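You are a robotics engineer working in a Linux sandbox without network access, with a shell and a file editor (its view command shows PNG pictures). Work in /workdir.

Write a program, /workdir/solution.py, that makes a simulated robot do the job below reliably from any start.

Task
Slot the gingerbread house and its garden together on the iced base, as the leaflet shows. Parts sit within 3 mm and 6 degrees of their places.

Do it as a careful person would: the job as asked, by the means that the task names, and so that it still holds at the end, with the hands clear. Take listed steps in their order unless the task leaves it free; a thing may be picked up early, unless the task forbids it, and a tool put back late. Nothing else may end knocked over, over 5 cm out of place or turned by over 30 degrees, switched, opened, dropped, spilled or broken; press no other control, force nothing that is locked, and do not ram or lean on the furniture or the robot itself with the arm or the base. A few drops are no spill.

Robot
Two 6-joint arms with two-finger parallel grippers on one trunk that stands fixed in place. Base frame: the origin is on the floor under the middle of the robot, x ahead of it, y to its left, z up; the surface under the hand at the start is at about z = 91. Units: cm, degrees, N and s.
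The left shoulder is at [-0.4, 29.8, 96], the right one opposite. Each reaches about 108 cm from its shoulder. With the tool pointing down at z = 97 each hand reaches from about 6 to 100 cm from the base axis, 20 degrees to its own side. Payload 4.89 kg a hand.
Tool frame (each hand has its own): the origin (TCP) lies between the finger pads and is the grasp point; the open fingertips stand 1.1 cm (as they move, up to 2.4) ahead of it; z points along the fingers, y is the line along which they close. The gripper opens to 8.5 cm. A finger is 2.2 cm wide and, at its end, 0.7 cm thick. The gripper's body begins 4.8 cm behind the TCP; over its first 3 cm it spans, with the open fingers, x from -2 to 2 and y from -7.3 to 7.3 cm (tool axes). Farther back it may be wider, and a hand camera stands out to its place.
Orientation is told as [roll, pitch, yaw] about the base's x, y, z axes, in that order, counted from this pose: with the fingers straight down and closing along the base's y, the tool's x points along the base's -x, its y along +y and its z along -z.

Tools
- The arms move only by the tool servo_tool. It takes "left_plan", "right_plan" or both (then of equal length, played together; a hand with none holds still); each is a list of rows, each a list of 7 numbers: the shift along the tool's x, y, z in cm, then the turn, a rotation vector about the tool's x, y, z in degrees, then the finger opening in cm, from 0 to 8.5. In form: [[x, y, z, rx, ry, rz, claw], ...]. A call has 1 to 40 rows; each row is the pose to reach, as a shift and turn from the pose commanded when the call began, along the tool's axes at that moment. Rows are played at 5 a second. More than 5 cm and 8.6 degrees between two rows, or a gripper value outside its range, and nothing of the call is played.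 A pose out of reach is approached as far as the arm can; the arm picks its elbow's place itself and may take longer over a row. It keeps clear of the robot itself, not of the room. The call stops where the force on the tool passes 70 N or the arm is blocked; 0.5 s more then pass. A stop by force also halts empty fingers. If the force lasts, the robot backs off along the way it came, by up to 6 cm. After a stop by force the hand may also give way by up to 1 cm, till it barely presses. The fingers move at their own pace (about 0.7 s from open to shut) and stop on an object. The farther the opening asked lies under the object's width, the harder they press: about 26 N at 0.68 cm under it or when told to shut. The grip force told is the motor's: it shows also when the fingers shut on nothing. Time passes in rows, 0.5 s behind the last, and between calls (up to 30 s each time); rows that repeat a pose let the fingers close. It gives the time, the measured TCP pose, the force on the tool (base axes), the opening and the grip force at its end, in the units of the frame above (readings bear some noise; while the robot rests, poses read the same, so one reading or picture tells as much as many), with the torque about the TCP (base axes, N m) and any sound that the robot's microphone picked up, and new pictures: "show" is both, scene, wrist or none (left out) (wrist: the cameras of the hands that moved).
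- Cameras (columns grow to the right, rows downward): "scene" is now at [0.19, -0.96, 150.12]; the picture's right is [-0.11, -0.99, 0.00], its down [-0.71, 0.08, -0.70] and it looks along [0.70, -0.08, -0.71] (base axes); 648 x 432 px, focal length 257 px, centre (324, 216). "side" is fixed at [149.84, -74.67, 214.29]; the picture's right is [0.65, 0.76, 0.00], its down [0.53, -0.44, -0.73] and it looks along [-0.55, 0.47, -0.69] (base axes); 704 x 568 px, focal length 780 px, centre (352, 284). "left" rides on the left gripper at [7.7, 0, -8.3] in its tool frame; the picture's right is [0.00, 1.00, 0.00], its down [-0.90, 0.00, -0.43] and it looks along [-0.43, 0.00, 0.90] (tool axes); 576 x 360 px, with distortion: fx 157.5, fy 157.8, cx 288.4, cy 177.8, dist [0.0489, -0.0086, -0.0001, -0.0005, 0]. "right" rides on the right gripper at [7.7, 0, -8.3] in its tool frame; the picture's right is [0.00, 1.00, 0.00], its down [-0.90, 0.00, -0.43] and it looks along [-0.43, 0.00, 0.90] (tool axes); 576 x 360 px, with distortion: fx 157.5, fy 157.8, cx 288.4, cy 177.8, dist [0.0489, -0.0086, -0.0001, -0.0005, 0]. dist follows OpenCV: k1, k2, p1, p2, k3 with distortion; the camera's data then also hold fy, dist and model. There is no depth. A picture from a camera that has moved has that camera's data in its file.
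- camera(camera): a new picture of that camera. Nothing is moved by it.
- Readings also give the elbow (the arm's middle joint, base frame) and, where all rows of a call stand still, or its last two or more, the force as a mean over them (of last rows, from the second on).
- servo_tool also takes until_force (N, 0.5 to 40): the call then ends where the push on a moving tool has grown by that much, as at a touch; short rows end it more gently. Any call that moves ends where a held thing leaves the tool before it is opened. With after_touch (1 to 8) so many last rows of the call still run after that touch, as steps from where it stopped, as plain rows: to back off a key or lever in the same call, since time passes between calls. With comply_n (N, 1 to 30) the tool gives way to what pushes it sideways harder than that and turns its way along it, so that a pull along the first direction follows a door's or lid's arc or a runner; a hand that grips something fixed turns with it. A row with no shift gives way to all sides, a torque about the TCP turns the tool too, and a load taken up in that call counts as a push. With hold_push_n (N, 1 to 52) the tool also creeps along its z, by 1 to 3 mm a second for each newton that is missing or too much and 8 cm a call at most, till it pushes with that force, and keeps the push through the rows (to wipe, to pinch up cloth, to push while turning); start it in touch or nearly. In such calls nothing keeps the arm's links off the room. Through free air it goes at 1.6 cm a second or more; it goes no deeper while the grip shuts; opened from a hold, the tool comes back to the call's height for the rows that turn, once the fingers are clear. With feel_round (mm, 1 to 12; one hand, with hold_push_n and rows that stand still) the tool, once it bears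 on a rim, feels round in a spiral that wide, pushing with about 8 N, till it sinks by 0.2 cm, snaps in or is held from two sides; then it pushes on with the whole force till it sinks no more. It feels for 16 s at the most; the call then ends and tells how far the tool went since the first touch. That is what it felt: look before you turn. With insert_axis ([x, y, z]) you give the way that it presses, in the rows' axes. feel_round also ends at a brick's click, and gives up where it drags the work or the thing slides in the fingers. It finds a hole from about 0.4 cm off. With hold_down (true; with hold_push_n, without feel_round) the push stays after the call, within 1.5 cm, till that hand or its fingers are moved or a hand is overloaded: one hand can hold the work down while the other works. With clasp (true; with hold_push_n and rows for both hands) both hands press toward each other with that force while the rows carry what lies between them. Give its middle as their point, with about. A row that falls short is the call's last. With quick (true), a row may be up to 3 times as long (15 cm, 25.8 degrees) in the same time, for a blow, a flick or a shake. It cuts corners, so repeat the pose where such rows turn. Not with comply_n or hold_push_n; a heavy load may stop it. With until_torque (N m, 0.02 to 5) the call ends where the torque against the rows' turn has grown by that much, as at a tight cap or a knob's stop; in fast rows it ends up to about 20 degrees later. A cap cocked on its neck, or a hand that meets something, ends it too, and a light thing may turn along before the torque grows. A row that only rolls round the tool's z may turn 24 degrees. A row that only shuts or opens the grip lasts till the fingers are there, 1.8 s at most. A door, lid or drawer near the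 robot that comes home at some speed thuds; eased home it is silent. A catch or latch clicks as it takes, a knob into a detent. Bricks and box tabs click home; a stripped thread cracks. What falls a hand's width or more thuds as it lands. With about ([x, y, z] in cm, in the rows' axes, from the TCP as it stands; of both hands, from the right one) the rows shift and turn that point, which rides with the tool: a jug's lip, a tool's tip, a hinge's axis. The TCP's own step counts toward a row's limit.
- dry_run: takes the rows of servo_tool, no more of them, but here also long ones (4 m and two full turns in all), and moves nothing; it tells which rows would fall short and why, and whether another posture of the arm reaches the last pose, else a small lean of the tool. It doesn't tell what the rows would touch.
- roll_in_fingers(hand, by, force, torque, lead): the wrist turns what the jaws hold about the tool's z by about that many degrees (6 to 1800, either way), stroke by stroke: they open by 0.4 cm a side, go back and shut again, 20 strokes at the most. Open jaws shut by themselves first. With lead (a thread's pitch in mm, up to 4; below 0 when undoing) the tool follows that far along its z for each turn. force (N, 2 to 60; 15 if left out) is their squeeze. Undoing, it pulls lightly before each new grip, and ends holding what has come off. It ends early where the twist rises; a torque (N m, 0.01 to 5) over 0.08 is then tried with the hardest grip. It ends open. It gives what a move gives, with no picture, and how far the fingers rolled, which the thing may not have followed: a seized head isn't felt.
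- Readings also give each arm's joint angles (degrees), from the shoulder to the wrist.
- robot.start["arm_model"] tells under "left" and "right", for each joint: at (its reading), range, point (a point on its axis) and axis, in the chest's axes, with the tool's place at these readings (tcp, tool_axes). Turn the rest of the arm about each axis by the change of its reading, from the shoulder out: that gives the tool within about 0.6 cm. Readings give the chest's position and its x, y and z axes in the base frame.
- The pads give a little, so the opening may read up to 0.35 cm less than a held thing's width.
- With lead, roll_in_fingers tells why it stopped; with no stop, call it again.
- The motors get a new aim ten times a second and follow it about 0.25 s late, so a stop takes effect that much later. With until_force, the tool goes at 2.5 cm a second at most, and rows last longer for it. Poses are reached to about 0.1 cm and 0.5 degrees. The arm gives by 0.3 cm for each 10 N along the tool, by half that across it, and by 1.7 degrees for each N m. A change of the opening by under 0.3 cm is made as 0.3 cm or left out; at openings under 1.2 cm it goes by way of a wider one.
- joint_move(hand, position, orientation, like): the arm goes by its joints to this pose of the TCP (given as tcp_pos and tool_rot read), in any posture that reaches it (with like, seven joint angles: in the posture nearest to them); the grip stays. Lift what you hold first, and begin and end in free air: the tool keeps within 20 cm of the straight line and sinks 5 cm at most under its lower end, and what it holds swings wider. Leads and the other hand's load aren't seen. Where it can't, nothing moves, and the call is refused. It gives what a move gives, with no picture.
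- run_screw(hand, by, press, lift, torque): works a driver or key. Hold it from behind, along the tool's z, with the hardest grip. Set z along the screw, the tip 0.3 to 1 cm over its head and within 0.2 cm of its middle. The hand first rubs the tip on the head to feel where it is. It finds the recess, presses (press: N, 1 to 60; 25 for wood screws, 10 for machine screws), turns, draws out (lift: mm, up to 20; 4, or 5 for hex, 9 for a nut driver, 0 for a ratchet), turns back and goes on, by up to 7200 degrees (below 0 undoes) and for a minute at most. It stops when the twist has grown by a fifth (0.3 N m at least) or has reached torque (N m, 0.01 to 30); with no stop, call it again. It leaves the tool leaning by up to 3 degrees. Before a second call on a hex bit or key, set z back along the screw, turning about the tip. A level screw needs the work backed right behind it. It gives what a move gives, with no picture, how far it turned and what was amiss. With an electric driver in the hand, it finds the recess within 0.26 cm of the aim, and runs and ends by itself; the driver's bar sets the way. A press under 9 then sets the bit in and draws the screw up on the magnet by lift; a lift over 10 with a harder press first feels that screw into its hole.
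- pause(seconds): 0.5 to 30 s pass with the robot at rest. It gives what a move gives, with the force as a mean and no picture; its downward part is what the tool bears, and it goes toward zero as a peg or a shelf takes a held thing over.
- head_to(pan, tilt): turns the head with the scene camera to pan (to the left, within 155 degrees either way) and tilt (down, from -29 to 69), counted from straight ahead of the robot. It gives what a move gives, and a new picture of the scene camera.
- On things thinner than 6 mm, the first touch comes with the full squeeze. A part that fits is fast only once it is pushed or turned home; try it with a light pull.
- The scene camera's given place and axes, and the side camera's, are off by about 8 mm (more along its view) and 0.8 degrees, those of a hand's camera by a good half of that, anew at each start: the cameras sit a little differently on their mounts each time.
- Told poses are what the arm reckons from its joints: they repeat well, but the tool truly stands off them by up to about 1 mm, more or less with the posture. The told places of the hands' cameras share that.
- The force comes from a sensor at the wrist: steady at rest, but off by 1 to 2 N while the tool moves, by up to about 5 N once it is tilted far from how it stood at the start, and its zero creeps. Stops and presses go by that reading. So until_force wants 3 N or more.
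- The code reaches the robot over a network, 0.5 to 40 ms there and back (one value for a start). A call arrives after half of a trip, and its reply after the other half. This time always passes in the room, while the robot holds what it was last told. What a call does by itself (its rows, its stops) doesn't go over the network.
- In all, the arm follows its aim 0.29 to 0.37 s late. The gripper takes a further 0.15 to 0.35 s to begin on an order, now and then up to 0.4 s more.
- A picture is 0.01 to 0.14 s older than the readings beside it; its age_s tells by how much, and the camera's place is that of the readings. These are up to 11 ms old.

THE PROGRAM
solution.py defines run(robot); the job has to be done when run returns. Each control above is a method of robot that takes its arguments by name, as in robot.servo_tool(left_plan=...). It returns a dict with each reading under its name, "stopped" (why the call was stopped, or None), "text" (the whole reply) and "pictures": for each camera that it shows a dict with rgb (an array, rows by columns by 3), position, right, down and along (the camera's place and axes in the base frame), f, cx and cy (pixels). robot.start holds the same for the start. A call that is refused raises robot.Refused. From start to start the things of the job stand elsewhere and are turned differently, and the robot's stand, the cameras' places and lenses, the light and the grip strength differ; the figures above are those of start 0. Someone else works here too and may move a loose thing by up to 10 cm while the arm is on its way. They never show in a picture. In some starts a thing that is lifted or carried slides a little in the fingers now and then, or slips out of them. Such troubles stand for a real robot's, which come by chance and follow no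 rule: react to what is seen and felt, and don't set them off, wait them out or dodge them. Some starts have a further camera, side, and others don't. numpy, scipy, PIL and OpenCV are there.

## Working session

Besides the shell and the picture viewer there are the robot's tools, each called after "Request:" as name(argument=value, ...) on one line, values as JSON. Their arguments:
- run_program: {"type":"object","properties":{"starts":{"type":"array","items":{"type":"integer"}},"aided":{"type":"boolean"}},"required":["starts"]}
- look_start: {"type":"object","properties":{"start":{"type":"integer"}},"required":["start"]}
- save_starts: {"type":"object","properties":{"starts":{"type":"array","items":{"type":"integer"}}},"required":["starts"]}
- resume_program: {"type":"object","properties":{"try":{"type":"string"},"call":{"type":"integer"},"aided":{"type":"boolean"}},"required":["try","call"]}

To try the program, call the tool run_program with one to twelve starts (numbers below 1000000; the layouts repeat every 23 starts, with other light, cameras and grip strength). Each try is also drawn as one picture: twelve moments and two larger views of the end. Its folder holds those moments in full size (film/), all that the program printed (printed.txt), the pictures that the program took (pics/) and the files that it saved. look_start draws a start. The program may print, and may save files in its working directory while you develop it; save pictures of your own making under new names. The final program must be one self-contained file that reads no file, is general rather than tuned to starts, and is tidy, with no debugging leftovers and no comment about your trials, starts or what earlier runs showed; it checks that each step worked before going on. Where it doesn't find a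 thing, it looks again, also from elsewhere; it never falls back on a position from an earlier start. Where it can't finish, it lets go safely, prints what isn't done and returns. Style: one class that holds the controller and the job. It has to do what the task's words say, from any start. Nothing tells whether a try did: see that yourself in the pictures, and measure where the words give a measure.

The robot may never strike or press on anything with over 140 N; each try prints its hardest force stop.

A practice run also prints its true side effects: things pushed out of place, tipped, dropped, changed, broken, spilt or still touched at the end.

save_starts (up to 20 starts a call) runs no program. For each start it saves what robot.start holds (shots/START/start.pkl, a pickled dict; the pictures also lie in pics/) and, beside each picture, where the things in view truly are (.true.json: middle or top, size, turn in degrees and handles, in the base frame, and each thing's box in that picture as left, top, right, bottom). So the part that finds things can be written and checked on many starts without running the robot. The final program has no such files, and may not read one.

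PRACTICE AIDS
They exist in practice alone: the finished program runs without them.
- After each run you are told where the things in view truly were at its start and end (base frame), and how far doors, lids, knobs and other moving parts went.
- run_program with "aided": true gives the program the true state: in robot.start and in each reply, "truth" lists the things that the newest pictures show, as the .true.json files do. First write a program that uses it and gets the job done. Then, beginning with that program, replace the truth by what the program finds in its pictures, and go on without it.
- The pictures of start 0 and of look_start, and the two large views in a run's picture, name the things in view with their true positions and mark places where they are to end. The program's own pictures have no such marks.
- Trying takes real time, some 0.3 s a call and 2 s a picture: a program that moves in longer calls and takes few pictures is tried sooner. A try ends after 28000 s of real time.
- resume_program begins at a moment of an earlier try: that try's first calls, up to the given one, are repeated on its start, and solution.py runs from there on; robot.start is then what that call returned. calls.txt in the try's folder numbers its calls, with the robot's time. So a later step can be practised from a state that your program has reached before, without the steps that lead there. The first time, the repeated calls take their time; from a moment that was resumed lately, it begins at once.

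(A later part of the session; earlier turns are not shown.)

```bash
cd /workdir; cat src/b_job.py
```

```text
# ---------------------------------------------------------------- the job

# Where each part stands in its rack, in the frame of the board that carries both racks.
RACKED = {
    "wall 1": (0, -9, 0.3), "wall 2": (0, -4.5, 0.3),
    "door gable": (0, 0, 1.5), "window gable": (0, 4.5, 1.5),
    "fence 1": (50, -3.2, 1.5), "fence 2": (60, -3.2, 1.5),
    "lower tree half 1": (50, 1, 1.5), "lower tree half 2": (60, 1, 1.5),
    "pointed tree half 1": (50, 5.2, 0.3), "pointed tree half 2": (60, 5.2, 0.3),
    "candy stick": (55, -12.4, 1.4)}
LOOSE = ("roof 1", "roof 2", "red lollipop", "yellow lollipop")

# The leaflet's steps in their order: where each part ends, in the frame of the base.
CROSSWISE = (0, 0, 90)
HOLE_DEPTH = 1.2
PLACES = {
    "window gable": pose((-4.5, 8.5, 0)), "door gable": pose((-4.5, -0.5, 0)),
    "wall 1": pose((-9.5, 4, 0), CROSSWISE), "wall 2": pose((0.5, 4, 0), CROSSWISE),
    "roof 1": pose((-8.22, 4, 8.75), (0, -45, 0)),
    "roof 2": pose((-0.78, 4, 8.75), (0, 45, 0)) @ HALF_TURN,
    "candy stick": pose((-4.5, 4, 12.75), CROSSWISE),
    "lower tree half 1": pose((9.5, 5.5, 0)), "lower tree half 2": pose((9.5, -4.5, 0)),
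    "pointed tree half 1": pose((9.5, 5.5, 0), CROSSWISE),
    "pointed tree half 2": pose((9.5, -4.5, 0), CROSSWISE),
    "red lollipop": pose((-8.5, -5.5, STICK - HOLE_DEPTH)),
    "yellow lollipop": pose((-0.5, -5.5, STICK - HOLE_DEPTH)),
    "fence 1": pose((-10.1, -9.2, 0)), "fence 2": pose((1.1, -9.2, 0))}

# The plates that a part slots onto, and the height at which its slots catch them.
SUPPORTS = {"wall 1": ("door gable", "window gable"), "wall 2": ("door gable", "window gable"),
            "pointed tree half 1": ("lower tree half 1",),
            "pointed tree half 2": ("lower tree half 2",)}
CATCH = {"wall": 3.0, "pointed tree half": 3.8}
UNCOVERED = ("candy stick", "pointed tree half", "red lollipop", "yellow lollipop", "fence")

# pinch: the height at which the fingers take the part, foot: that of its lowest end,
# entry: how far over its place it first may touch, width: what lies between the pads,
# opening: that of the fingers as they come and go.
Handling = namedtuple("Handling", "pinch foot entry width opening")
HANDLING = {
    "window gable": Handling(9.3, -1.2, 1.2, 0.8, 2.0),
    "door gable": Handling(9.3, -1.2, 1.2, 0.8, 2.0),
    "wall": Handling(4.7, 0, 7.4, 0.8, 2.0),
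    "roof": Handling(1.6, 0, 0.9, 2.05, 3.6),
    "candy stick": Handling(0.68, 0, 0.6, 1.2, 2.4),
    "lower tree half": Handling(6.5, -1.2, 1.2, 0.8, 2.0),
    "pointed tree half": Handling(8.72, 0, 7.5, 0.8, 1.8),
    "red lollipop": Handling(0, -STICK, HOLE_DEPTH, 2.12, 3.6),
    "yellow lollipop": Handling(0, -STICK, HOLE_DEPTH, 2.12, 3.6),
    "fence": Handling(2.0, -1.2, 1.2, 0.8, 1.8)}

TABLE_FRONT, TABLE_MIDDLE, TABLE_REACH = 30, (62, 3), (36, 62)
SKY = directions_all_round(160)[88:]
WAYS_OUT = [(0, 4), (0, 8), (9, 0), (0, 13), (8, 8), (0, 19), (20, 0), (0, 26), (16, 14)]
DETOURS = np.array([(15, 0, 0, 0, 0, 0), (0, 15, 0, 15, 0, 0), (0, 0, 15, 15, 0, 0)])
JOINT_WEIGHTS = np.array([1, 1, 0.7, 0.4, 0.4, 0.2])
AT_REST = (-23, 0, 62, 62, 90, 0)
FULL_GAP = 8.5
APPROACH, LIFT, HOVER = 4.5, 3.2, 2.2
TOUCH, SEATED = 3.5, 0.35
ATTEMPTS = 5
SQUEEZES, LIGHT_GRIP = (0.2, 0.26, 0.33, 0.4), 3.5  # gingerbread keeps a dent from about 7 N on

# Where to try again, along a part and across it, when it has met a rim.
TRIES = np.array([(0, 0), (0, 1), (0, -1), (1, 0), (-1, 0), (0, 2), (0, -2), (2, 0), (-2, 0),
                  (1, 1), (-1, -1), (1, -1), (-1, 1)])


def kind_of(name):
    return name.rstrip(" 12")


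def is_plate(name):
    return HANDLING[kind_of(name)].width < 1


def is_support(name):
    return any(name in supports for supports in SUPPORTS.values())


def tries(name):
    """Where to aim a part, beside its place, one try after another."""
    if kind_of(name) in CATCH:
        return TRIES[:, ::-1] * (0.15, 0.1)
    if "roof" in name:
        return TRIES * (0.1, 0.05) + (0.12, 0)  # it slides down to the gables' lips by itself
    return TRIES * (0.14 if is_plate(name) else 0.06, 0.055)


def spread(shift, turn):
    """How far a pose may be off: along its axes, and about them."""
    return np.r_[np.broadcast_to(shift, 3), np.broadcast_to(turn, 3)].astype(float)


IN_SLOT = spread((0.04, 0.05, 0.04), (1.5, 0.2, 0.5))


def yaw_of(matrix):
    return np.degrees(np.arctan2(matrix[1, 0], matrix[0, 0]))


def slanted(azimuth, elevation, distance):
    return carry(pose(turn=(0, 0, azimuth)) @ pose(turn=(0, -elevation, 0)), (distance, 0, 0))


def strain(joints):
    """A cost for postures near the arm's limits."""
    if joints is None:
        return np.inf
    return (max(35 - joints[2], 0) / 8 + max(-15 - joints[0], 0) / 10
            + ((joints[4] - 90) / 50) ** 2 + (joints[5] / 150) ** 6)


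class GingerbreadBuilder:
    """Keeps a model of the table, moves the arms through it and builds the house."""

    def __init__(self, robot):
        self.robot = robot
        self.tools, self.gaps, self.grips, self.forces = {}, {}, {}, {}
        self.openings = dict.fromkeys(SIDES, FULL_GAP)
        self.parent, self.local, self.tints = {}, {}, {}
        self.read(robot.start)
        self.put("table", pose((0, 0, TABLE_TOP)))
        self.put("mast", SAME)
        for hand in SIDES:
            self.put(hand + " camera", self.told_pose(robot.start["pictures"][hand]), hand)

    # ------------------------------------------------------------ the model of the table

    def put(self, name, world_pose, parent=None):
        """Notes where a thing is; from now on it rides with its parent."""
        self.local[name] = inv(self.pose_of(parent)) @ world_pose
        self.parent[name] = parent

    def forget(self, name):
        self.local.pop(name, None)
        self.parent.pop(name, None)

    def pose_of(self, name, view=None):
        """A thing's pose in the robot's base frame, now or when a view was taken."""
        if name is None:
            return SAME
        if name in SIDES:
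            return (view or self).tools[name]
        return self.pose_of(self.parent[name], view) @ self.local[name]

    def middle_of(self, name):
        return carry(self.pose_of(name), np.mean(bounds_of(self.pieces_of(name)), axis=0))

    def pieces_of(self, name, view=None):
        if name in SIDES:
            return gripper(round((view or self).gaps[name], 1))
        if "roof" in name and self.parent[name] in SIDES:
            return gripped_roof(round(yaw_of(inv(self.local[name])) / 5) * 5,
                                round(self.grips[self.parent[name]]))
        return SHAPES.get(kind_of(name), [])

    def riders(self, name):
        return [n for n, parent in self.parent.items() if parent == name and self.pieces_of(n)]

    def clearance(self, hand, joints, gap, limit, ignore=(), load=(), other_joints=None):
        """How near the arm, and the points of a load (tool frame), come to anything else."""
        tool, arm = arm_at(hand, joints)
        other_tool, other_arm = arm_at(
            other(hand), self.joints[other(hand)] if other_joints is None else other_joints)
        balls = np.vstack([gripper_points(round(gap, 1)), *[np.c_[p, np.zeros(len(p))] for p in load]])
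        points = np.vstack([carry(tool, balls[:, :3]), arm[:, :3]])
        radii = np.r_[balls[:, 3], arm[:, 3]]
        for name in [*self.local, other(hand)]:
            if name not in ignore and self.parent.get(name) != hand and self.pieces_of(name):
                at = other_tool if name in SIDES else self.pose_of(name)
                limit = distance_to(self.pieces_of(name), carry(inv(at), points), radii, limit)
        return min(limit, (cdist(points, other_arm[:, :3]).min(1) - radii).min() - ARM_RADIUS - 2)

    # ------------------------------------------------------------ moving

    def read(self, reply):
        self.joints = {hand: np.delete(reply[hand + "_joint angles"], 2) for hand in SIDES}
        for hand in SIDES:
            turn = Rotation.from_euler("xyz", reply[hand + "_tool_rot"], degrees=True)
            self.tools[hand] = pose(reply[hand + "_tcp_pos"],
                                    turn.as_rotvec(degrees=True)) @ FINGERS_DOWN
            self.gaps[hand], self.grips[hand] = reply[hand + "_finger_gap"], reply[hand + "_grip_force"]
            self.forces[hand] = np.array(reply.get(hand + "_mean force")
                                         or reply[hand + "_contact_force"])

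    def play(self, hand, rows, **options):
        """Plays rows of six numbers with the opening that the hand is to have."""
        plan = [[*map(float, row), float(self.openings[hand])] for row in rows]
        try:
            reply = self.robot.servo_tool(**{hand + "_plan": plan}, **options)
        except self.robot.Refused as refusal:
            return {"stopped": str(refusal)}
        self.read(reply)
        return reply

    def set_fingers(self, hand, opening):
        if opening != self.openings[hand]:
            self.openings[hand] = opening
            self.play(hand, np.zeros((6, 6)))

    def glide(self, hand, goal, pace=0.4, touch=None):
        """Moves the tool straight to the goal, so far a row; tells whether nothing stopped it."""
        for _ in range(6):
            move = numbers_of(inv(self.tools[hand]) @ goal)
            count = int(max(norm(move[:3]) / pace, norm(move[3:]) / 3)) + 1
            rows = [np.round(move * k / count / STEPS) * STEPS for k in range(1, min(count, 38) + 1)]
            if self.play(hand, rows + rows[-1:] * 2, **({"until_force": touch} if touch else {}))["stopped"]:
                return False
            if count <= 38:
                return True
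        return False

    def shift(self, hand, by, pace=0.4, touch=None):
        return self.glide(hand, pose(by) @ self.tools[hand], pace, touch)

    @staticmethod
    def leg(hand, start, end):
        """Joint angles from start to end, one set for each row, setting off and ending gently."""
        tools = [arm_at(hand, joints)[0] for joints in np.linspace(start, end, 9)]
        steps = np.array([numbers_of(inv(a) @ b) for a, b in zip(tools, tools[1:])])
        rows = 8 * max(norm(steps[:, :3], axis=1).max() / 4.2, norm(steps[:, 3:], axis=1).max() / 7.4,
                       np.abs(end - start).max() / 8 / 9)
        count = int(rows * np.pi / 2) + 2
        return [start + (end - start) * (1 - np.cos(np.pi * k / count)) / 2
                for k in range(1, count + 1)]

    @staticmethod
    def withdrawn(hand, tool, back, rise):
        """Joint angles for the tool so far back and higher, drawn in toward the shoulder if need be."""
        inward = unit((shoulder_of(hand) - tool[:3, 3]) * (1, 1, 0))
        for drawn_in in range(0, back + rise + 1, 2):
            joints = joints_for(hand, pose(rise * UP + drawn_in * inward) @ tool @ pose((0, 0, -back)))
            if joints is not None:
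                return joints
        return None

    def route(self, hand, goal):
        """Rows of joint angles that lead to the goal clear of everything, or None."""
        start, first, last = self.tools[hand], self.joints[hand], joints_for(hand, goal)
        if last is None:
            return None
        load = [carry(self.local[name], p.points[::2])
                for name in self.riders(hand) for p in self.pieces_of(name)]
        gap = self.gaps[hand] if load else self.openings[hand]
        ends = [(tool[:3, 3], self.clearance(hand, joints, gap, 1.5, load=load))
                for tool, joints in ((start, first), (goal, last))]
        stops = [self.withdrawn(hand, tool, *way) for tool in (start, goal) for way in WAYS_OUT]
        stops = np.array([first, last, *(joints for joints in stops if joints is not None)])
        chance = np.random.default_rng(0)
        detours = chance.choice(stops, (40, 2)).mean(1) + chance.normal(size=(40, 3)) @ DETOURS
        stops = np.vstack([stops, np.clip(detours, *JOINT_RANGE.T)])
        lengths = cdist(stops * JOINT_WEIGHTS, stops * JOINT_WEIGHTS) + 8

        def is_clear(joints):
            tcp = arm_at(hand, joints)[0][:3, 3]
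            needs = [(norm(tcp - at), room - 0.1) for at, room in ends]
            need = min(2.5, *(max(room, min(room, 0) + 0.12 * way) for way, room in needs))
            return self.clearance(hand, joints, gap, need, load=load) >= need

        @lru_cache(maxsize=None)
        def is_open(a, b):
            way = norm(arm_at(hand, stops[a])[0][:3, 3] - arm_at(hand, stops[b])[0][:3, 3])
            count = int(max(way / 1.5, np.abs(stops[a] - stops[b]).max() / 6)) + 2
            return all(map(is_clear, chance.permutation(np.linspace(stops[a], stops[b], count + 1))))

        for attempt in range(120):
            if attempt == 1:
                lengths[:, [not is_clear(joints) for joints in stops]] = np.inf
            before = dijkstra(lengths, indices=0, return_predecessors=True)[1]
            path = [1]
            while path[0] > 0:
                path.insert(0, before[path[0]])
            if path[0] < 0:
                break
            legs = list(zip(path, path[1:]))
            closed = next((leg for leg in legs if not is_open(*leg)), None)
            if closed is None:
                return [joints for a, b in legs for joints in self.leg(hand, stops[a], stops[b])] + [last]
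            lengths[closed] = np.inf
        return None

    def travel(self, hand, goal):
        """Takes the tool to the goal through free air; tells whether it got there."""
        route = self.route(hand, goal)
        if route is None:
            return False
        tools = [arm_at(hand, joints)[0] for joints in route]
        while tools:
            rows = []
            while tools and len(rows) < 40 and not (rows and norm(rows[-1][3:]) > 140):
                end = tools.pop(0)
                rows.append(numbers_of(inv(self.tools[hand]) @ end))
            stopped = self.play(hand, rows)["stopped"]
            miss = numbers_of(inv(self.tools[hand]) @ end)
            if stopped or norm(miss[:3]) > 0.7 or norm(miss[3:]) > 2:
                return False
        return True

    def park(self, *hands):
        """Takes these hands, or both, out of the way; one may have to wait for the other."""
        for hand in hands or (*SIDES, *SIDES):
            rest = arm_at(hand, AT_REST)[0]
            if norm(self.tools[hand][:3, 3] - rest[:3, 3]) > 1:
                self.travel(hand, rest)

    def make_way_for(self, hand):
        self.park(other(hand))
        if norm(self.joints[other(hand)] - AT_REST) > 5:
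            self.park()

    # ------------------------------------------------------------ taking pictures

    @staticmethod
    def told_pose(picture):
        return from_axes(picture["position"], picture["along"], picture["down"])

    def view_from(self, camera, picture):
        image = picture["rgb"].astype(np.float32)
        return SimpleNamespace(camera=camera + " camera", lens=picture, image=image,
                               rows=180 if camera in SIDES else len(image),
                               tools=dict(self.tools), gaps=dict(self.gaps))

    def snap(self, hand):
        reply = self.play(hand, np.zeros((2, 6)), show="wrist")
        return self.view_from(hand, reply["pictures"][hand])

    def overview(self, pan=0, tilt=42):
        self.park()
        reply = self.robot.head_to(pan=pan, tilt=tilt)
        self.read(reply)
        self.put("scene camera", self.told_pose(reply["pictures"]["scene"]))
        return self.view_from("scene", reply["pictures"]["scene"])

    def look(self, hand, point, offsets, roll=None, clear_to=4, other_joints=None):
        """A list of one view of the point from about one of the offsets; empty if there is no way.

        The line of sight has to be free up to `clear_to` from the point. The hand also keeps
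        clear of the other arm at `other_joints`, where that is going next.
        """
        wish = np.r_[self.joints[hand][:5], self.joints[hand][5] if roll is None else roll]
        mount = pose(-self.local[hand + " camera"][:3, 3])
        choices = []
        for offset in np.array(offsets, float):
            ways = np.array([unit(offset), *[way for way in SKY if angle(way, offset) < 55]])
            free = self.cast(point + norm(offset) * ways, -ways, hand=hand)[0] > norm(offset) - clear_to
            for way, farther, turn in product(ways[free], (1, 1.3, 1.7), range(0, 360, 45)):
                tool = (from_axes(point + way * norm(offset) * farther, -way, (0.1, 1, 0))
                        @ pose(turn=(0, 0, turn)) @ mount)
                joints = joints_for(hand, tool)
                if joints is not None:
                    choices.append((angle(way, offset) / 14 + 5 * farther + strain(joints) / 2
                                    + norm(joints - wish) / 90, joints, tool))
        tries = 0
        for _, joints, tool in sorted(choices, key=lambda choice: choice[0])[:300]:
            if tries < 8 and all(self.clearance(hand, joints, self.openings[hand], 3, other_joints=at) >= 3
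                                 for at in (None, other_joints)):
                if self.travel(hand, tool):
                    return [self.snap(hand)]
                tries += 1
        return []

    def look_round(self, point, azimuths, distance=20, elevation=50):
        """Views of the point from several sides, taken by the nearer hand."""
        hand = "left" if point[1] > 0 else "right"
        self.make_way_for(hand)
        return [view for azimuth in azimuths for view in
                self.look(hand, point, [slanted(azimuth, elevation, distance)], clear_to=7)]

    # ------------------------------------------------------------ measuring by edges

    def cast(self, origins, rays, view=None, hand=None):
        """How far rays run in the model without that hand, and the colours that they meet."""
        runs, colours = np.full(len(rays), np.inf), np.full(len(rays), COLOUR_NUMBER["room"])
        for name in [*self.local, *(side for side in SIDES if side != hand)]:
            into = inv(self.pose_of(name, view))
            starts, turned = np.broadcast_to(carry(into, origins), rays.shape), rays @ into[:3, :3].T
            for p in self.pieces_of(name, view):
                which, run = hits(p, starts, turned)
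                nearer = run < runs[which]
                runs[which[nearer]], colours[which[nearer]] = run[nearer], p.colour
        return runs, colours

    def edges(self, name, view, reach):
        """Pairs the thing's edges, where the model says that they show, with the picture's."""
        pieces = [p for p in self.pieces_of(name, view) if p.colour not in UNMEASURED]
        points = np.vstack([p.points for p in pieces])
        camera = self.pose_of(view.camera, view)
        to_camera = inv(camera) @ self.pose_of(name, view)
        seen = carry(to_camera, points)
        rays = unit(seen)
        across = unit(np.cross(rays, np.vstack([p.directions for p in pieces]) @ to_camera[:3, :3].T))
        pixels = project(view.lens, seen)
        keep = np.flatnonzero((rays[:, 2] > 0.42) & np.all(pixels > reach + 3, axis=1)
                              & np.all(pixels < np.array(view.image.shape[1::-1]) - reach - 4, axis=1))

        def either_side(width):
            turned = np.vstack([unit(rays[keep] + sign * width * across[keep]) for sign in (-1, 1)])
            runs, colours = self.cast(camera[:3, 3], turned @ camera[:3, :3].T, view)
            return runs.reshape(2, -1).min(0), colours.reshape(2, -1).T

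        runs, colours = either_side(1e-4)
        shows = ((np.abs(runs - norm(seen[keep], axis=1)) < 0.15) & (colours[:, 0] != colours[:, 1])
                 & np.all(colours != COLOUR_NUMBER["unknown"], axis=1))
        keep, colours = keep[shows], colours[shows]
        single = np.unique((pixels[keep] / 1.5).round(), axis=0, return_index=True)[1]
        keep, colours = keep[single], colours[single]
        lone = np.all(either_side(1.6 / view.lens["f"])[1] == colours, axis=1)
        keep, colours = keep[lone], colours[lone]
        if not len(keep):
            return None
        along = project(view.lens, seen[keep] + 0.01 * np.cross(across[keep], rays[keep])) - pixels[keep]
        normals = unit(along[:, ::-1] * (1, -1))
        aside = project(view.lens, seen[keep] + 0.01 * across[keep]) - pixels[keep]
        normals *= np.sign((normals * aside).sum(1))[:, None]
        offsets, found = find_edges(view.image, pixels[keep], normals, colours, reach)
        return SimpleNamespace(name=name, view=view, points=points[keep][found], count=len(keep),
                               normals=normals[found],
                               pixels=(pixels[keep] + offsets[:, None] * normals)[found])

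    def edge_errors(self, edges):
        view = edges.view
        to_camera = inv(self.pose_of(view.camera, view)) @ self.pose_of(edges.name, view)
        return ((project(view.lens, carry(to_camera, edges.points)) - edges.pixels)
                * edges.normals).sum(1)

    def pair_edges(self, names, views, reach):
        return [edges for name in names for view in views if (edges := self.edges(name, view, reach))]

    def match(self, names, views):
        """The share of the things' edges that show where the model has them."""
        pairs = self.pair_edges(names, views, 2)
        return (sum((np.abs(self.edge_errors(edges)) < 0.8).sum() for edges in pairs)
                / max(sum(edges.count for edges in pairs), 15))

    def fit(self, spreads, views, reach=4, seen=None):
        """Adjusts the poses of things, each by about its spread, till their edges match the views.

        What rides with a hand is adjusted along the tool's axes, all else along its own.
        """
        before = {name: self.local[name] for name in spreads}
        numbers = np.zeros(6 * len(spreads))

        def errors(trial):
            for name, six in zip(spreads, trial.reshape(-1, 6)):
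                in_hand = self.parent[name] in SIDES
                self.local[name] = step(six) @ before[name] if in_hand else before[name] @ step(six)
            return np.concatenate([self.edge_errors(edges) for edges in pairs])

        for width in [r for r in (12, 7, 4) if r <= reach] + [2.5, 2]:
            pairs = self.pair_edges(seen or spreads, views, width)
            if pairs:
                numbers = solve(errors, np.concatenate(list(spreads.values())), numbers)
                errors(numbers)

    # ------------------------------------------------------------ finding by colours

    def note_tint(self, view):
        """Takes a camera's colour cast from the base, which is white."""
        to_camera = inv(self.pose_of(view.camera, view)) @ self.pose_of("base")
        points = np.array(list(product(range(-12, 13, 2), range(-8, 9, 2), [0])))
        white = np.median(sample(view.image, project(view.lens, carry(to_camera, points))[None])[0], axis=0)
        self.tints[view.camera] = (white + 1) / (white.mean() + 1)

    def probes(self, name, members):
        """Points in and round a thing (its own frame) that should show a colour, or should not."""
        inside, outside = {}, {}
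        for member in members:
            at = inv(self.pose_of(name)) @ self.pose_of(member)
            for p in self.pieces_of(member):
                colour, spokes = list(COLOURS)[p.colour], p.points - p.centre
                if colour not in ("wood", "shade", "stick", "unknown"):
                    inside.setdefault(colour, []).append(carry(at, p.centre + 0.7 * spokes))
                    if member == name and colour != "white" and name != "leaflet":
                        outside.setdefault(colour, []).append(p.points + 0.8 * unit(spokes * (1, 1, 0)))
        probes = []
        for groups, weight in ((inside, 1), (outside, -0.7)):
            for colour, points in groups.items():
                points = np.vstack(points)
                points = points[np.random.default_rng(0).permutation(len(points))[:60]]
                probes.append((colour, points, weight / len(points) / len(inside)))
        return probes

    def unexplained(self, view, members):
        """A mask of the pixels that show neither the hand nor a part other than these."""
        mask = np.zeros(view.image.shape[:2], np.float32)
        mask[:view.rows] = 1
        for name in set(PLACES).intersection(self.local).difference(members):
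            to_camera = inv(self.pose_of(view.camera, view)) @ self.pose_of(name, view)
            for p in self.pieces_of(name):
                seen = carry(to_camera, p.corners)
                if unit(seen)[:, 2].min() > 0.3:
                    outline = cv2.convexHull(project(view.lens, seen).round().astype(np.int32))
                    cv2.fillConvexPoly(mask, outline, 0)
        return cv2.erode(mask, np.ones((3, 3)))

    def scan(self, name, views, around, extent, heights, yaws):
        """Tries a thing all over an area and leaves it where its colours fit best; gives that fit."""
        cell = 0.4
        self.put(name, SAME)
        members = self.riders(name) + ([] if name == "board" else [name])
        probes = self.probes(name, members)
        border = int(max(norm(points[:, :2], axis=1).max() for _, points, _ in probes) / cell) + 2
        counts = (np.broadcast_to(extent, 2) / cell).astype(int)
        grid = np.stack(np.meshgrid(*[centre + cell * np.arange(-n - border, n + border + 1)
                                      for centre, n in zip(around[:2], counts)], indexing="ij"), -1)
        rows, columns = 2 * counts + 1
        places = grid[border:-border, border:-border].reshape(-1, 2)
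        sights = [(view, colour_maps(view.image / self.tints.get(view.camera, 1)),
                   self.unexplained(view, members)) for view in views]

        @lru_cache(maxsize=None)
        def layer(colour, z):
            total, weight = np.zeros(grid.shape[:2], np.float32), 0.15 * np.sqrt(len(views))
            for view, maps, mask in sights:
                seen = carry(inv(self.pose_of(view.camera, view)),
                             np.dstack([grid, np.full(grid.shape[:2], z)]))
                pixels = project(view.lens, seen)
                shows = (unit(seen)[..., 2] > 0.42) * sample(mask, pixels)
                total, weight = total + shows * sample(maps[colour], pixels), weight + shows
            return total / (weight + 1e-6)

        best = (-np.inf,)
        for height, yaw in product(heights, yaws):
            score = np.zeros((rows, columns), np.float32)
            for colour, points, weight in probes:
                for x, y, z in carry(pose((0, 0, height), (0, 0, yaw)), points):
                    i, j = border + round(x / cell), border + round(y / cell)
                    score += weight * layer(colour, round(z * 2) / 2)[i:i + rows, j:j + columns]
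            if score.max() > best[0]:
                best = score.max(), pose((*places[score.argmax()], height), (0, 0, yaw))
        self.put(name, best[1])
        return best[0]

    def find_stick(self, name, views, within=180):
        """Turns a lollipop about its ball till its stick lies on a pale line in all views."""
        ways = directions_all_round(4000)
        tips = carry(self.pose_of(name), -STICK * ways)
        ways = ways[(ways[:, 2] >= np.cos(np.radians(within))) & (tips[:, 2] > TABLE_TOP - 0.4)]
        score = np.zeros(len(ways))
        for view in views:
            to_camera = inv(self.pose_of(view.camera, view)) @ self.pose_of(name, view)
            seen = carry(to_camera, -ways[:, None] * np.linspace(1.6, STICK - 0.2, 9)[:, None])
            aside = 0.5 * unit(np.cross(seen, ways[:, None] @ to_camera[:3, :3].T))
            blue = np.log(cv2.GaussianBlur(view.image[..., 2], (0, 0), 0.7) + 6)
            left, middle, right = (sample(blue, project(view.lens, seen + k * aside)) for k in (-1, 0, 1))
            score += np.clip(middle - np.maximum(left, right), -0.1, 0.25).mean(1)
        self.local[name] = self.local[name] @ turn_onto(UP, ways[score.argmax()])
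        return score.max() / max(len(views), 1)
```

```bash
cd /workdir; cat src/b2_job.py
```

```text
    # ------------------------------------------------------------ finding the things

    def survey(self):
        """Finds everything on the table and measures how the hands' cameras are mounted."""
        view = self.overview()
        self.put("board", SAME)
        for name, place in RACKED.items():
            self.put(name, pose(place), "board")
        self.scan("board", [view], (72, 34), (22, 28), [BOARD_TOP], np.arange(-115, -64, 1.5))
        self.scan("base", [view], (56, 5), (24, 32), [BASE_TOP], np.arange(0, 360, 3))
        self.scan("leaflet", [self.overview(tilt=30)], (90, 34), (16, 30), [TABLE_TOP], [-90])
        if not (self.calibrate("left") and self.calibrate("right") and self.locate_board()):
            return False
        self.note_tint(self.overview())
        for name in LOOSE:
            self.locate(name)
        return True

    def calibrate(self, hand):
        """Measures the camera's place on the hand from views of the base all round."""
        camera = hand + " camera"
        spreads = {"base": spread(1, 3), camera: spread(0.5, 0.5)}
        told = self.local[camera]
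        self.make_way_for(hand)
        for _ in range(3):
            self.local[camera] = told
            views = self.look(hand, self.middle_of("base"), [(0, 0, 27)], 0)
            if not self.recognise_base(views):
                self.scan("base", [self.overview()], TABLE_MIDDLE, TABLE_REACH, [BASE_TOP],
                          np.arange(0, 360, 3))
                continue
            for azimuth, roll in ((180, 90), (90, 140), (0, 20), (-90, -70), (0, -140)):
                elevation = 90 if roll == -140 else 63
                views += self.look(hand, self.middle_of("base"), [slanted(azimuth, elevation, 24)], roll)
            self.fit(spreads, views, 12, ["base"])
            self.fit(spreads, views, 2, ["base", hand])
            if len(views) > 3 and min(self.match(["base"], [view]) for view in views) > 0.5:
                self.note_tint(views[0])
                return True
        return False

    def landmarks(self):
        """The base, and the parts that sit on it with little play."""
        return ["base", *filter(is_plate, self.riders("base"))]

    def recognise_base(self, views):
        """Measures the base in views of the spot where it was; tells whether they show it."""
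        before = self.local["base"]
        for reach, loose in ((4, spread(0.2, 0.4)), (12, spread(1, 3)), (7, spread(2, 4))):
            self.local["base"] = before
            if reach == 7:
                self.scan("base", views, before[:2, 3], 13, [BASE_TOP], yaw_of(before) + np.arange(-44, 45, 2))
            self.fit({"base": loose}, views, reach, self.landmarks())
            if self.match(["base"], views) > 0.55 or self.match(self.landmarks(), views) > 0.55:
                return True
        self.local["base"] = before
        return False

    def locate_board(self):
        """Measures where the board stands by the parts in its racks."""
        for turn in (0, 40, -40):
            before = self.pose_of("board")
            views = [view for rack in ((0, -2, 5), (55, -2, 4))
                     for view in self.look_round(carry(before, rack), (turn + 150, turn + 260), 27, 60)]
            self.scan("board", views, before[:2, 3], 12, [BOARD_TOP], yaw_of(before) + np.arange(-9, 9, 0.7))
            self.fit({"board": spread((1, 1, 0.02), (0.05, 0.05, 1))}, views, 7, self.riders("board"))
            if self.match(self.riders("board"), views) > 0.35:
                return True
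        return False

    def search(self, name, thorough):
        """Looks for a part all over the table and notes the likeliest place."""
        views = [self.overview()]
        for y, x in product((38, 8, -10, -38), (45, 78)) if thorough else ():
            views += self.look_round((x, y, BOARD_TOP), [180], 32, 80)
        self.scan_for(name, views, TABLE_MIDDLE, TABLE_REACH, 10)

    def scan_for(self, name, views, around, extent, yaw_step):
        if "lollipop" in name:
            return self.scan(name, views, around, extent, np.arange(92, 98, 0.5), [0])
        return self.scan(name, views, around, extent, (91.5, 92, 92.5), np.arange(0, 180, yaw_step))

    def measure_seated(self, name, views):
        """Measures a part that was left in its place. A plate may lean in its slot either way."""
        left_at = self.local[name]
        seat = min((PLACES[name] @ seat for _, seat in self.seats(name)),
                   key=lambda seat: norm(seat - left_at))
        leans = (0, -2, 2, -4, 4, -6, 6, -8, 8) if is_support(name) else (0,)
        choices = [seat @ pose((0, 0, -0.6), (lean, 0, 0)) @ pose((0, 0, 0.6)) for lean in leans]

        def share(choice):
            self.local[name] = choice
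            return self.match([name], views)

        if share(max([left_at, *choices], key=share)) > 0.5 and is_plate(name):
            self.fit({name: IN_SLOT}, views, 2)
        else:
            self.fit({name: spread(0.3, 3)}, views, 4)

    def recognise(self, name, views):
        """Measures a part in views of the spot where it was; tells whether they show it."""
        if self.parent[name] == "base":
            if not self.recognise_base(views):
                return False
            self.measure_seated(name, views)
        elif self.parent[name] == "board":
            self.fit({name: spread((0.1, 0.05, 0.05), 0.3)}, views, 2)
        else:
            if self.scan_for(name, views, self.middle_of(name), 13, 3) < 0.25:
                return False
            if "lollipop" in name:
                self.fit({name: spread(0.5, 0.01)}, views, 4)
                self.find_stick(name, views)
            self.fit({name: spread(0.7, 6)}, views, 7)
        return self.match([name], views) > 0.35

    def locate(self, name):
        """Measures a part from close by, and searches the table if it isn't where it was."""
        for attempt in range(5):
            if name not in self.local:
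                self.search(name, thorough=attempt > 0)
            middle, first = self.middle_of(name), yaw_of(self.pose_of(name)) - 90 + 50 * attempt
            if self.recognise(name, self.look_round(middle, first + np.array([0, 120, 240]))):
                if norm(self.middle_of(name) - middle) < 4:
                    return True
            elif self.parent[name] is None or attempt > 1:
                self.forget(name)
            elif self.parent[name] == "board":
                self.locate_board()
        return False

    def is_placed(self, name):
        """A plate may lean as long as the parts that are to hold it upright are still to come."""
        leans = any(name in SUPPORTS[part] and self.parent.get(part) != "base" for part in SUPPORTS)
        point = carry(inv(self.pose_of(name)), self.middle_of(name)) * (not leans)
        now, place = inv(self.pose_of("base")) @ self.pose_of(name), PLACES[name]
        if "lollipop" in name or "candy" in name:
            axis = 2 if "lollipop" in name else 0
            turn = min(angle(now[:3, axis], sign * place[:3, axis]) for sign in (1, -1))
        else:
            turn = min(norm(numbers_of(inv(now) @ place @ twin)[3:]) for twin in (SAME, HALF_TURN))
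        slides = "roof" in name or "candy" in name
        return (norm(carry(now, point) - carry(place, point)) < (0.27 if slides else 0.33)
                and turn < (10 if leans else 6))

    # ------------------------------------------------------------ choosing a hold

    def holds(self, name):
        """Ways to hold a part: a cost, and the tool's pose in the part's frame."""
        how = HANDLING[kind_of(name)]
        if "lollipop" in name or "roof" in name:
            frame = SAME if "roof" in name else inv(self.pose_of(name)) @ pose(self.pose_of(name)[:3, 3])
            spots = [(0, frame @ pose((0, 0, how.pinch), (0, 0, turn))) for turn in range(0, 360, 15)]
            leans = range(-45, 61, 15)
        else:
            rolls = (0, 20, -20) if "candy" in name else (0,)
            asides = (0, 0.6, -0.6, 1.2, -1.2) if "fence" in name or "wall" in name else (0,)
            spots = [(abs(aside) + abs(roll) / 10 + 4 * rise,
                      pose(turn=(roll, 0, 0)) @ pose((aside, 0, how.pinch + rise), (0, 0, turn)))
                     for roll, aside, rise, turn in product(rolls, asides, (0, 0.15), (0, 180))]
            leans = range(-40, 41, 10)
        for (cost, spot), lean in product(spots, leans):
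            sine = np.sin(np.radians(lean))
            hold = (spot @ pose(turn=(0, lean, 0)) @ FINGERS_DOWN
                    @ pose((0.6 * sine, 0, 0.95 - 0.35 * abs(sine) - finger_tip(how.width))))
            if "lollipop" not in name or (abs(hold[2, 1]) < 0.45 and hold[2, 2] < 0.3):
                yield cost + abs(lean) / 15, hold

    def seats(self, name):
        """The poses that a part may take in its place, which all look alike, each with a cost."""
        if "lollipop" in name:
            return [(0, pose(turn=(0, 0, turn))) for turn in range(0, 360, 15)]
        rolls = (0, 20, -20) if "candy" in name else (0,)
        return [(turn / 400, pose(turn=(0, 0, turn)) @ pose(turn=(roll, 0, 0)))
                for turn, roll in product((0, 180), rolls)]

    def over_place(self, name, seat, height, aside=(0, 0)):
        """The pose of a part that is so high over its place."""
        return self.pose_of("base") @ PLACES[name] @ pose((*aside, height)) @ seat

    @staticmethod
    def pick_poses(place, hold):
        """The tool's poses for a part at this place: on it, drawn back from it, and lifting it."""
        grasp = place @ hold
        return [grasp, grasp @ pose((0, 0, -APPROACH)), pose(LIFT * UP) @ grasp]

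    def place_poses(self, name, hold, seat):
        tool = self.over_place(name, seat, 0) @ hold
        return [tool, tool @ pose((0, 0, -APPROACH)),
                self.over_place(name, seat, HANDLING[kind_of(name)].entry + HOVER) @ hold]

    @staticmethod
    def effort(hand, tools):
        """A cost for working at these tool poses; endless where one is out of reach."""
        cost = angle(tools[0][:3, 2], -UP) ** 2 / 1500 + norm(tools[0][:3, 3] - shoulder_of(hand)) / 30
        worst = 0
        for tool in tools:
            if np.isfinite(worst):
                worst = max(worst, strain(joints_for(hand, tool)))
        return cost + worst

    def has_room(self, hand, name, tools):
        """Whether the open hand is clear of everything but the part at these poses and between."""
        between = [tools[0] @ step(share * numbers_of(inv(tools[0]) @ tool))
                   for tool in tools[1:] for share in (0.3, 0.6, 1)]
        for tool in [tools[0], *between]:
            joints = joints_for(hand, tool)
            if joints is None or self.clearance(hand, joints, HANDLING[kind_of(name)].opening,
                                                0.1, ignore=[name]) < 0.1:
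                return False
        return True

    def seats_for(self, hand, name, hold):
        """The seats that the hand reaches with this hold, each with its cost, the best first."""
        choices = [(cost + self.effort(hand, self.place_poses(name, hold, seat)), seat)
                   for cost, seat in self.seats(name)]
        return sorted((choice for choice in choices if np.isfinite(choice[0])), key=lambda choice: choice[0])

    def grasps(self, name, tried):
        """Hands and holds with which the part can be taken, each with its cost, the best first."""
        choices = []
        for hand, (cost, hold) in product(SIDES, self.holds(name)):
            tools = self.pick_poses(self.pose_of(name), hold)
            cost += self.effort(hand, tools) + 1.5 * tried.count(hand)
            if np.isfinite(cost) and self.has_room(hand, name, tools[:1]):
                choices.append((cost, hand, hold))
        return sorted(choices, key=lambda choice: choice[0])

    def choose(self, name, tried):
        """Hands and holds to take the part with: first those that also bring it to its place."""
        grasps = self.grasps(name, tried)
        direct = [(cost + more, hand, hold, seat) for cost, hand, hold in grasps
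                  for more, seat in self.seats_for(hand, name, hold)]
        direct = ((hand, hold) for _, hand, hold, seat in sorted(direct, key=lambda choice: choice[0])
                  if self.has_room(hand, name, self.place_poses(name, hold, seat)))
        others = [grasp[1:] for grasp in grasps if name not in RACKED]
        for hand, hold in chain(islice(direct, 40), others):
            if self.has_room(hand, name, self.pick_poses(self.pose_of(name), hold)):
                yield hand, hold

    def handy_places(self, hand, name):
        """Poses on bare, level spots where the hand can lay a loose part, the handiest first."""
        rise, tilt, radius = (1.2, 79.7, 8) if "lollipop" in name else (0.4, 0, 10)
        attitude = pose(-self.pose_of(name)[:3, 3]) @ self.pose_of(name)
        heading = np.degrees(np.arctan2(attitude[1, 2], attitude[0, 2]))
        attitude = turn_onto(attitude[:3, 2], slanted(heading, 90 - tilt, 1)) @ attitude
        disc = np.array([slanted(turn, 0, r) for turn in range(0, 360, 20) for r in (radius / 2, radius)])
        choices = []
        for x, y in product(range(TABLE_FRONT + radius, 70, 3), range(-45, 60, 3)):
            floor = 112 - self.cast(disc + (x, y, 112), np.tile(-UP, (len(disc), 1)), hand=hand)[0]
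            if np.ptp(floor) < 0.1 and floor[0] < BOARD_TOP + 0.3:
                for yaw in range(0, 360, 30):
                    place = pose((x, y, floor[0] + rise), (0, 0, yaw)) @ attitude
                    cost = (self.effort(hand, [place @ inv(self.local[name])])
                            + angle(place[:3, 2], shoulder_of(hand) - place[:3, 3]) / 60
                            + norm(place[:3, 3] - self.middle_of("base")) / 15)
                    if np.isfinite(cost):
                        choices.append((cost, place))
        return [place for _, place in sorted(choices, key=lambda choice: choice[0])]

    # ------------------------------------------------------------ picking and placing

    def grip(self, hand, name):
        """Closes the fingers on a part, no harder than it takes; tells whether they hold it."""
        how = HANDLING[kind_of(name)]
        for squeeze in SQUEEZES:
            self.set_fingers(hand, how.opening)
            self.set_fingers(hand, how.width - squeeze)
            if self.grips[hand] > LIGHT_GRIP:
                break
        return self.holds_part(hand, name)

    def holds_part(self, hand, name):
        return self.grips[hand] > 1 and abs(self.gaps[hand] - HANDLING[kind_of(name)].width) < 0.3

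    def let_go(self, hand, name, parent=None):
        """Opens the fingers and draws them back from the part."""
        self.put(name, self.pose_of(name), parent)
        self.set_fingers(hand, HANDLING[kind_of(name)].opening)
        self.shift(hand, -APPROACH * self.tools[hand][:3, 2])

    def pick(self, hand, name, hold):
        """Takes the part with the hand that stands ready over it; tells whether it holds it."""
        view, before = self.snap(hand), self.local[name]
        self.fit({name: spread(0.05, 0.2)}, [view], 2)
        if self.match([name], [view]) < 0.25:
            self.local[name] = before
            return False
        ready = self.tools[hand]
        if not self.glide(hand, self.pose_of(name) @ hold, 0.15, TOUCH):
            self.glide(hand, ready)
            return False
        if not self.grip(hand, name):
            self.let_go(hand, name, self.parent[name])
            return False
        self.put(name, self.tools[hand] @ inv(hold), hand)
        self.shift(hand, LIFT * UP, 0.15)
        return self.holds_part(hand, name)

    def measure_held(self, hand, name, hold, views, reach):
        """Measures the held part and its place in the same views; tells whether they show both.

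        A plate's own camera sees it edge on. So that view tells how it lies across its slot, and
        the other hand's views tell how it has slid between the pads.
        """
        if not self.recognise_base(views):
            return False
        for support in SUPPORTS.get(name, ()):
            self.measure_seated(support, views)
        watcher, seen = other(hand) + " camera", [name, *self.landmarks()]
        mount, before = self.local[watcher], self.local[name]
        loose = spread((0.3, 0.05, 0.3), 4)
        if is_plate(name):
            self.local[name] = step(numbers_of(before @ hold) * (1, 0, 1, 0, 1, 0)) @ inv(hold)
            loose = spread((0.3, 0.001, 0.3), (0.01, 3, 0.01))
        if len(views) > 1 or not is_plate(name):
            self.fit({name: loose, "base": spread(0.1, 0.2), watcher: spread(0.08, 0.15),
                      **dict.fromkeys(SUPPORTS.get(name, ()), IN_SLOT / 2)}, views, reach, seen)
        found = self.match([name], views) > 0.35
        self.local[watcher] = mount
        if not found:
            self.local[name] = before
        elif is_plate(name):
            self.fit({name: spread((0.001, 0.02, 0.001), (0.2, 0.01, 0.2)), "base": spread(0.04, 0.1)},
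                     views[-1:], 2, seen)
        return found

    def watch(self, hand, name, hold, goal):
        """Has the other hand look at the held part; gives the hands that see it, if any do."""
        watcher = other(hand)
        foot = carry(self.pose_of(name), (0, 0, HANDLING[kind_of(name)].foot))
        facing = yaw_of(self.over_place(name, SAME, 0))
        self.set_fingers(watcher, 2)
        for azimuths, elevation in (((55, 125), 30), ((30, 150), 45)):
            views = [view for azimuth in azimuths for view in self.look(
                watcher, foot, [slanted(facing + azimuth + turn, elevation, 21) for turn in (0, 180)],
                other_joints=joints_for(hand, goal))]
            if self.measure_held(hand, name, hold, views + [self.snap(hand)], 12):
                return [watcher, hand] if views else [hand]
        return []

    def way_in(self, name, seat, aside):
        """The poses that a part passes on its way in, from just over its place on.

        Where the plates under it lean, it catches one after the other and draws them upright.
        """
        top, catch = HANDLING[kind_of(name)].entry + 0.5, CATCH.get(kind_of(name))
        leans = [(0, 0)] * (catch is None)
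        for support in SUPPORTS.get(name, ()):
            _, normal, _, origin = (inv(PLACES[name]) @ self.local[support])[:3].T
            crossing = (inv(PLACES[name]) @ PLACES[support])[0, 3]
            leans.append((normal @ (origin - catch * UP) / normal[0] - crossing, crossing))
        leans.sort(key=lambda lean: -abs(lean[0]))
        (first, crossing), (last, _) = leans[0], leans[-1]
        if abs(first - last) > 0.15:
            dip = 4.5 * np.sign(crossing)
            stages = [(first, top, dip), (first, catch - 0.15, dip), (last, catch - 0.15, dip),
                      (last, catch - 0.6, 0), (0, catch - 0.7, 0)]
        elif abs(first) > 0.08:
            stages = [((first + last) / 2, top, 0), ((first + last) / 2, catch - 0.6, 0),
                      (0, catch - 0.7, 0)]
        else:
            stages = [(0, top, 0)]
        return [self.over_place(name, pose(turn=(0, dip, 0)) @ seat, height, aside + (along, 0))
                for along, height, dip in stages]

    def align(self, hand, name, wanted):
        """Brings the held part's lowest end to where it is wanted, as near as whole steps allow."""
        foot = (0, 0, HANDLING[kind_of(name)].foot)
        weights = np.array([1 if "lollipop" in name else 0.4, 1, 0.08])
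        nudges = np.array(list(product(range(-2, 3), repeat=3))) * STEPS[:3]
        for _ in range(6):
            aim = inv(self.tools[hand]) @ wanted
            turn = numbers_of(aim @ inv(self.local[name]))[3:]
            if norm(turn) < 0.6 and norm((carry(inv(aim) @ self.local[name], foot) - foot) * weights) < 0.02:
                return
            options = []
            for extra in product((0, 1, -1), (0, 1, -1), (0,)):
                whole = (np.round(turn / STEPS[3:]) + extra) * STEPS[3:]
                need = carry(aim, foot) - carry(pose(turn=whole) @ self.local[name], foot)
                shifts = np.round(need / STEPS[:3]) * STEPS[:3] + nudges
                misses = norm((need - shifts) @ aim[:3, :3] * weights, axis=1) + 0.01 * norm(shifts, axis=1)
                options.append((np.hypot(misses.min(), 0.025 * norm(whole - turn)) + 0.006 * whole.any(),
                                np.r_[shifts[misses.argmin()], whole]))
            move = min(options, key=lambda option: option[0])[1]
            if norm(move) < 0.01:
                return
            self.glide(hand, self.tools[hand] @ step(move))

    def lower(self, hand, name, place, way):
        """Lowers the held part till it bears on something; gives how high it is over the place.

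        It ends without a push, which would flick the part over as the fingers open.
        """
        hanging = self.forces[hand]
        heights = [np.inf, (self.pose_of(name)[:3, 3] - place[:3, 3]) @ way]
        while heights[-1] > 0.1 and heights[-2] - heights[-1] > 0.1 and self.holds_part(hand, name):
            self.shift(hand, -(heights[-1] + 0.15) * way, 0.07, TOUCH)
            heights.append((self.pose_of(name)[:3, 3] - place[:3, 3]) @ way)
        for _ in range(2):
            if (self.forces[hand] - hanging) @ way > 1.5:
                self.shift(hand, 0.1 * way)
        return heights[-1]

    def place(self, hand, name):
        """Brings the held part into its place; tells whether it went in."""
        hold, top = inv(self.local[name]), HANDLING[kind_of(name)].entry + 0.5
        for _, seat in self.seats_for(hand, name, hold):
            tools = self.place_poses(name, hold, seat)
            if self.has_room(hand, name, tools) and self.travel(hand, tools[2]):
                break
        else:
            return False
        cameras = self.watch(hand, name, hold, tools[0])
        for aside in tries(name) if cameras else ():
            self.glide(hand, self.over_place(name, seat, top, aside) @ inv(self.local[name]))
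            views = [self.snap(camera) for camera in cameras]
            if not any(self.measure_held(hand, name, hold, views, reach) for reach in (4, 12)):
                return False
            start, *stages = self.way_in(name, seat, aside)
            self.align(hand, name, start)
            for stage in stages:
                if not self.glide(hand, stage @ inv(self.local[name]), 0.07, TOUCH):
                    break
            place = self.over_place(name, SAME, 0)
            height = self.lower(hand, name, place, place[:3, 2])
            if height < SEATED:
                views = [self.snap(camera) for camera in cameras]
                if self.match([name], views) < 0.35:
                    self.measure_held(hand, name, hold, views, 12)
                    height = (inv(place) @ self.pose_of(name))[2, 3]
            if not self.holds_part(hand, name):
                return False
            if height < SEATED:
                self.let_go(hand, name, "base")
                return True
            self.shift(hand, (top - height) * place[:3, 2], 0.15)
        return False

    def set_down(self, hand, name, origin):
        """Puts the held part aside: a loose one on a handy spot, any other where it came from."""
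        self.make_way_for(hand)
        for place in ([] if name in RACKED else self.handy_places(hand, name)[:60]) + [origin]:
            tools = self.pick_poses(place, inv(self.local[name]))
            if not self.holds_part(hand, name) or (
                    self.has_room(hand, name, tools) and self.travel(hand, tools[2])):
                break
        height = LIFT
        for aside in TRIES * (0.15, 0.07):
            if height < 0.5 or not self.holds_part(hand, name):
                break
            self.shift(hand, (LIFT - height) * UP, 0.15)
            self.align(hand, name, pose(LIFT * UP) @ place @ pose((*aside, 0)))
            height = self.lower(hand, name, place, UP)
        self.let_go(hand, name, "board" if name in RACKED else None)

    def assemble(self, name, attempts):
        """Brings one part to its place; tells whether it was then seen there."""
        tried = []
        for attempt in range(attempts + 1):
            if not self.locate(name):
                return False
            if self.is_placed(name):
                return True
            self.park()
            origin = self.pose_of(name)
            for hand, hold in islice(self.choose(name, tried), 20 if attempt < attempts else 0):
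                self.set_fingers(hand, HANDLING[kind_of(name)].opening)
                if self.travel(hand, self.pick_poses(origin, hold)[1]):
                    if self.pick(hand, name, hold):
                        self.place(hand, name)
                    if self.parent[name] == hand:
                        self.set_down(hand, name, origin)
                        tried.append(hand)
                    break
        return False

    def inspect(self):
        """Looks at the finished work, sets right what it can, and gives the parts that are off."""
        facing = yaw_of(self.pose_of("base"))
        views = self.look_round(self.middle_of("base") + 5 * UP, facing + np.arange(20, 360, 72), 27, 45)
        doubtful = [name for name in PLACES if not (self.recognise(name, views) and self.is_placed(name))]
        return [name for name in doubtful
                if not self.assemble(name, ATTEMPTS if kind_of(name) in UNCOVERED else 0)]

    def build(self):
        left = list(PLACES)
        if self.survey():
            while left and self.assemble(left[0], ATTEMPTS):
                left.pop(0)
            left = left or self.inspect()
        self.park()
        print("Not done: " + ", ".join(left) if left else "The house and its garden are complete.")
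```

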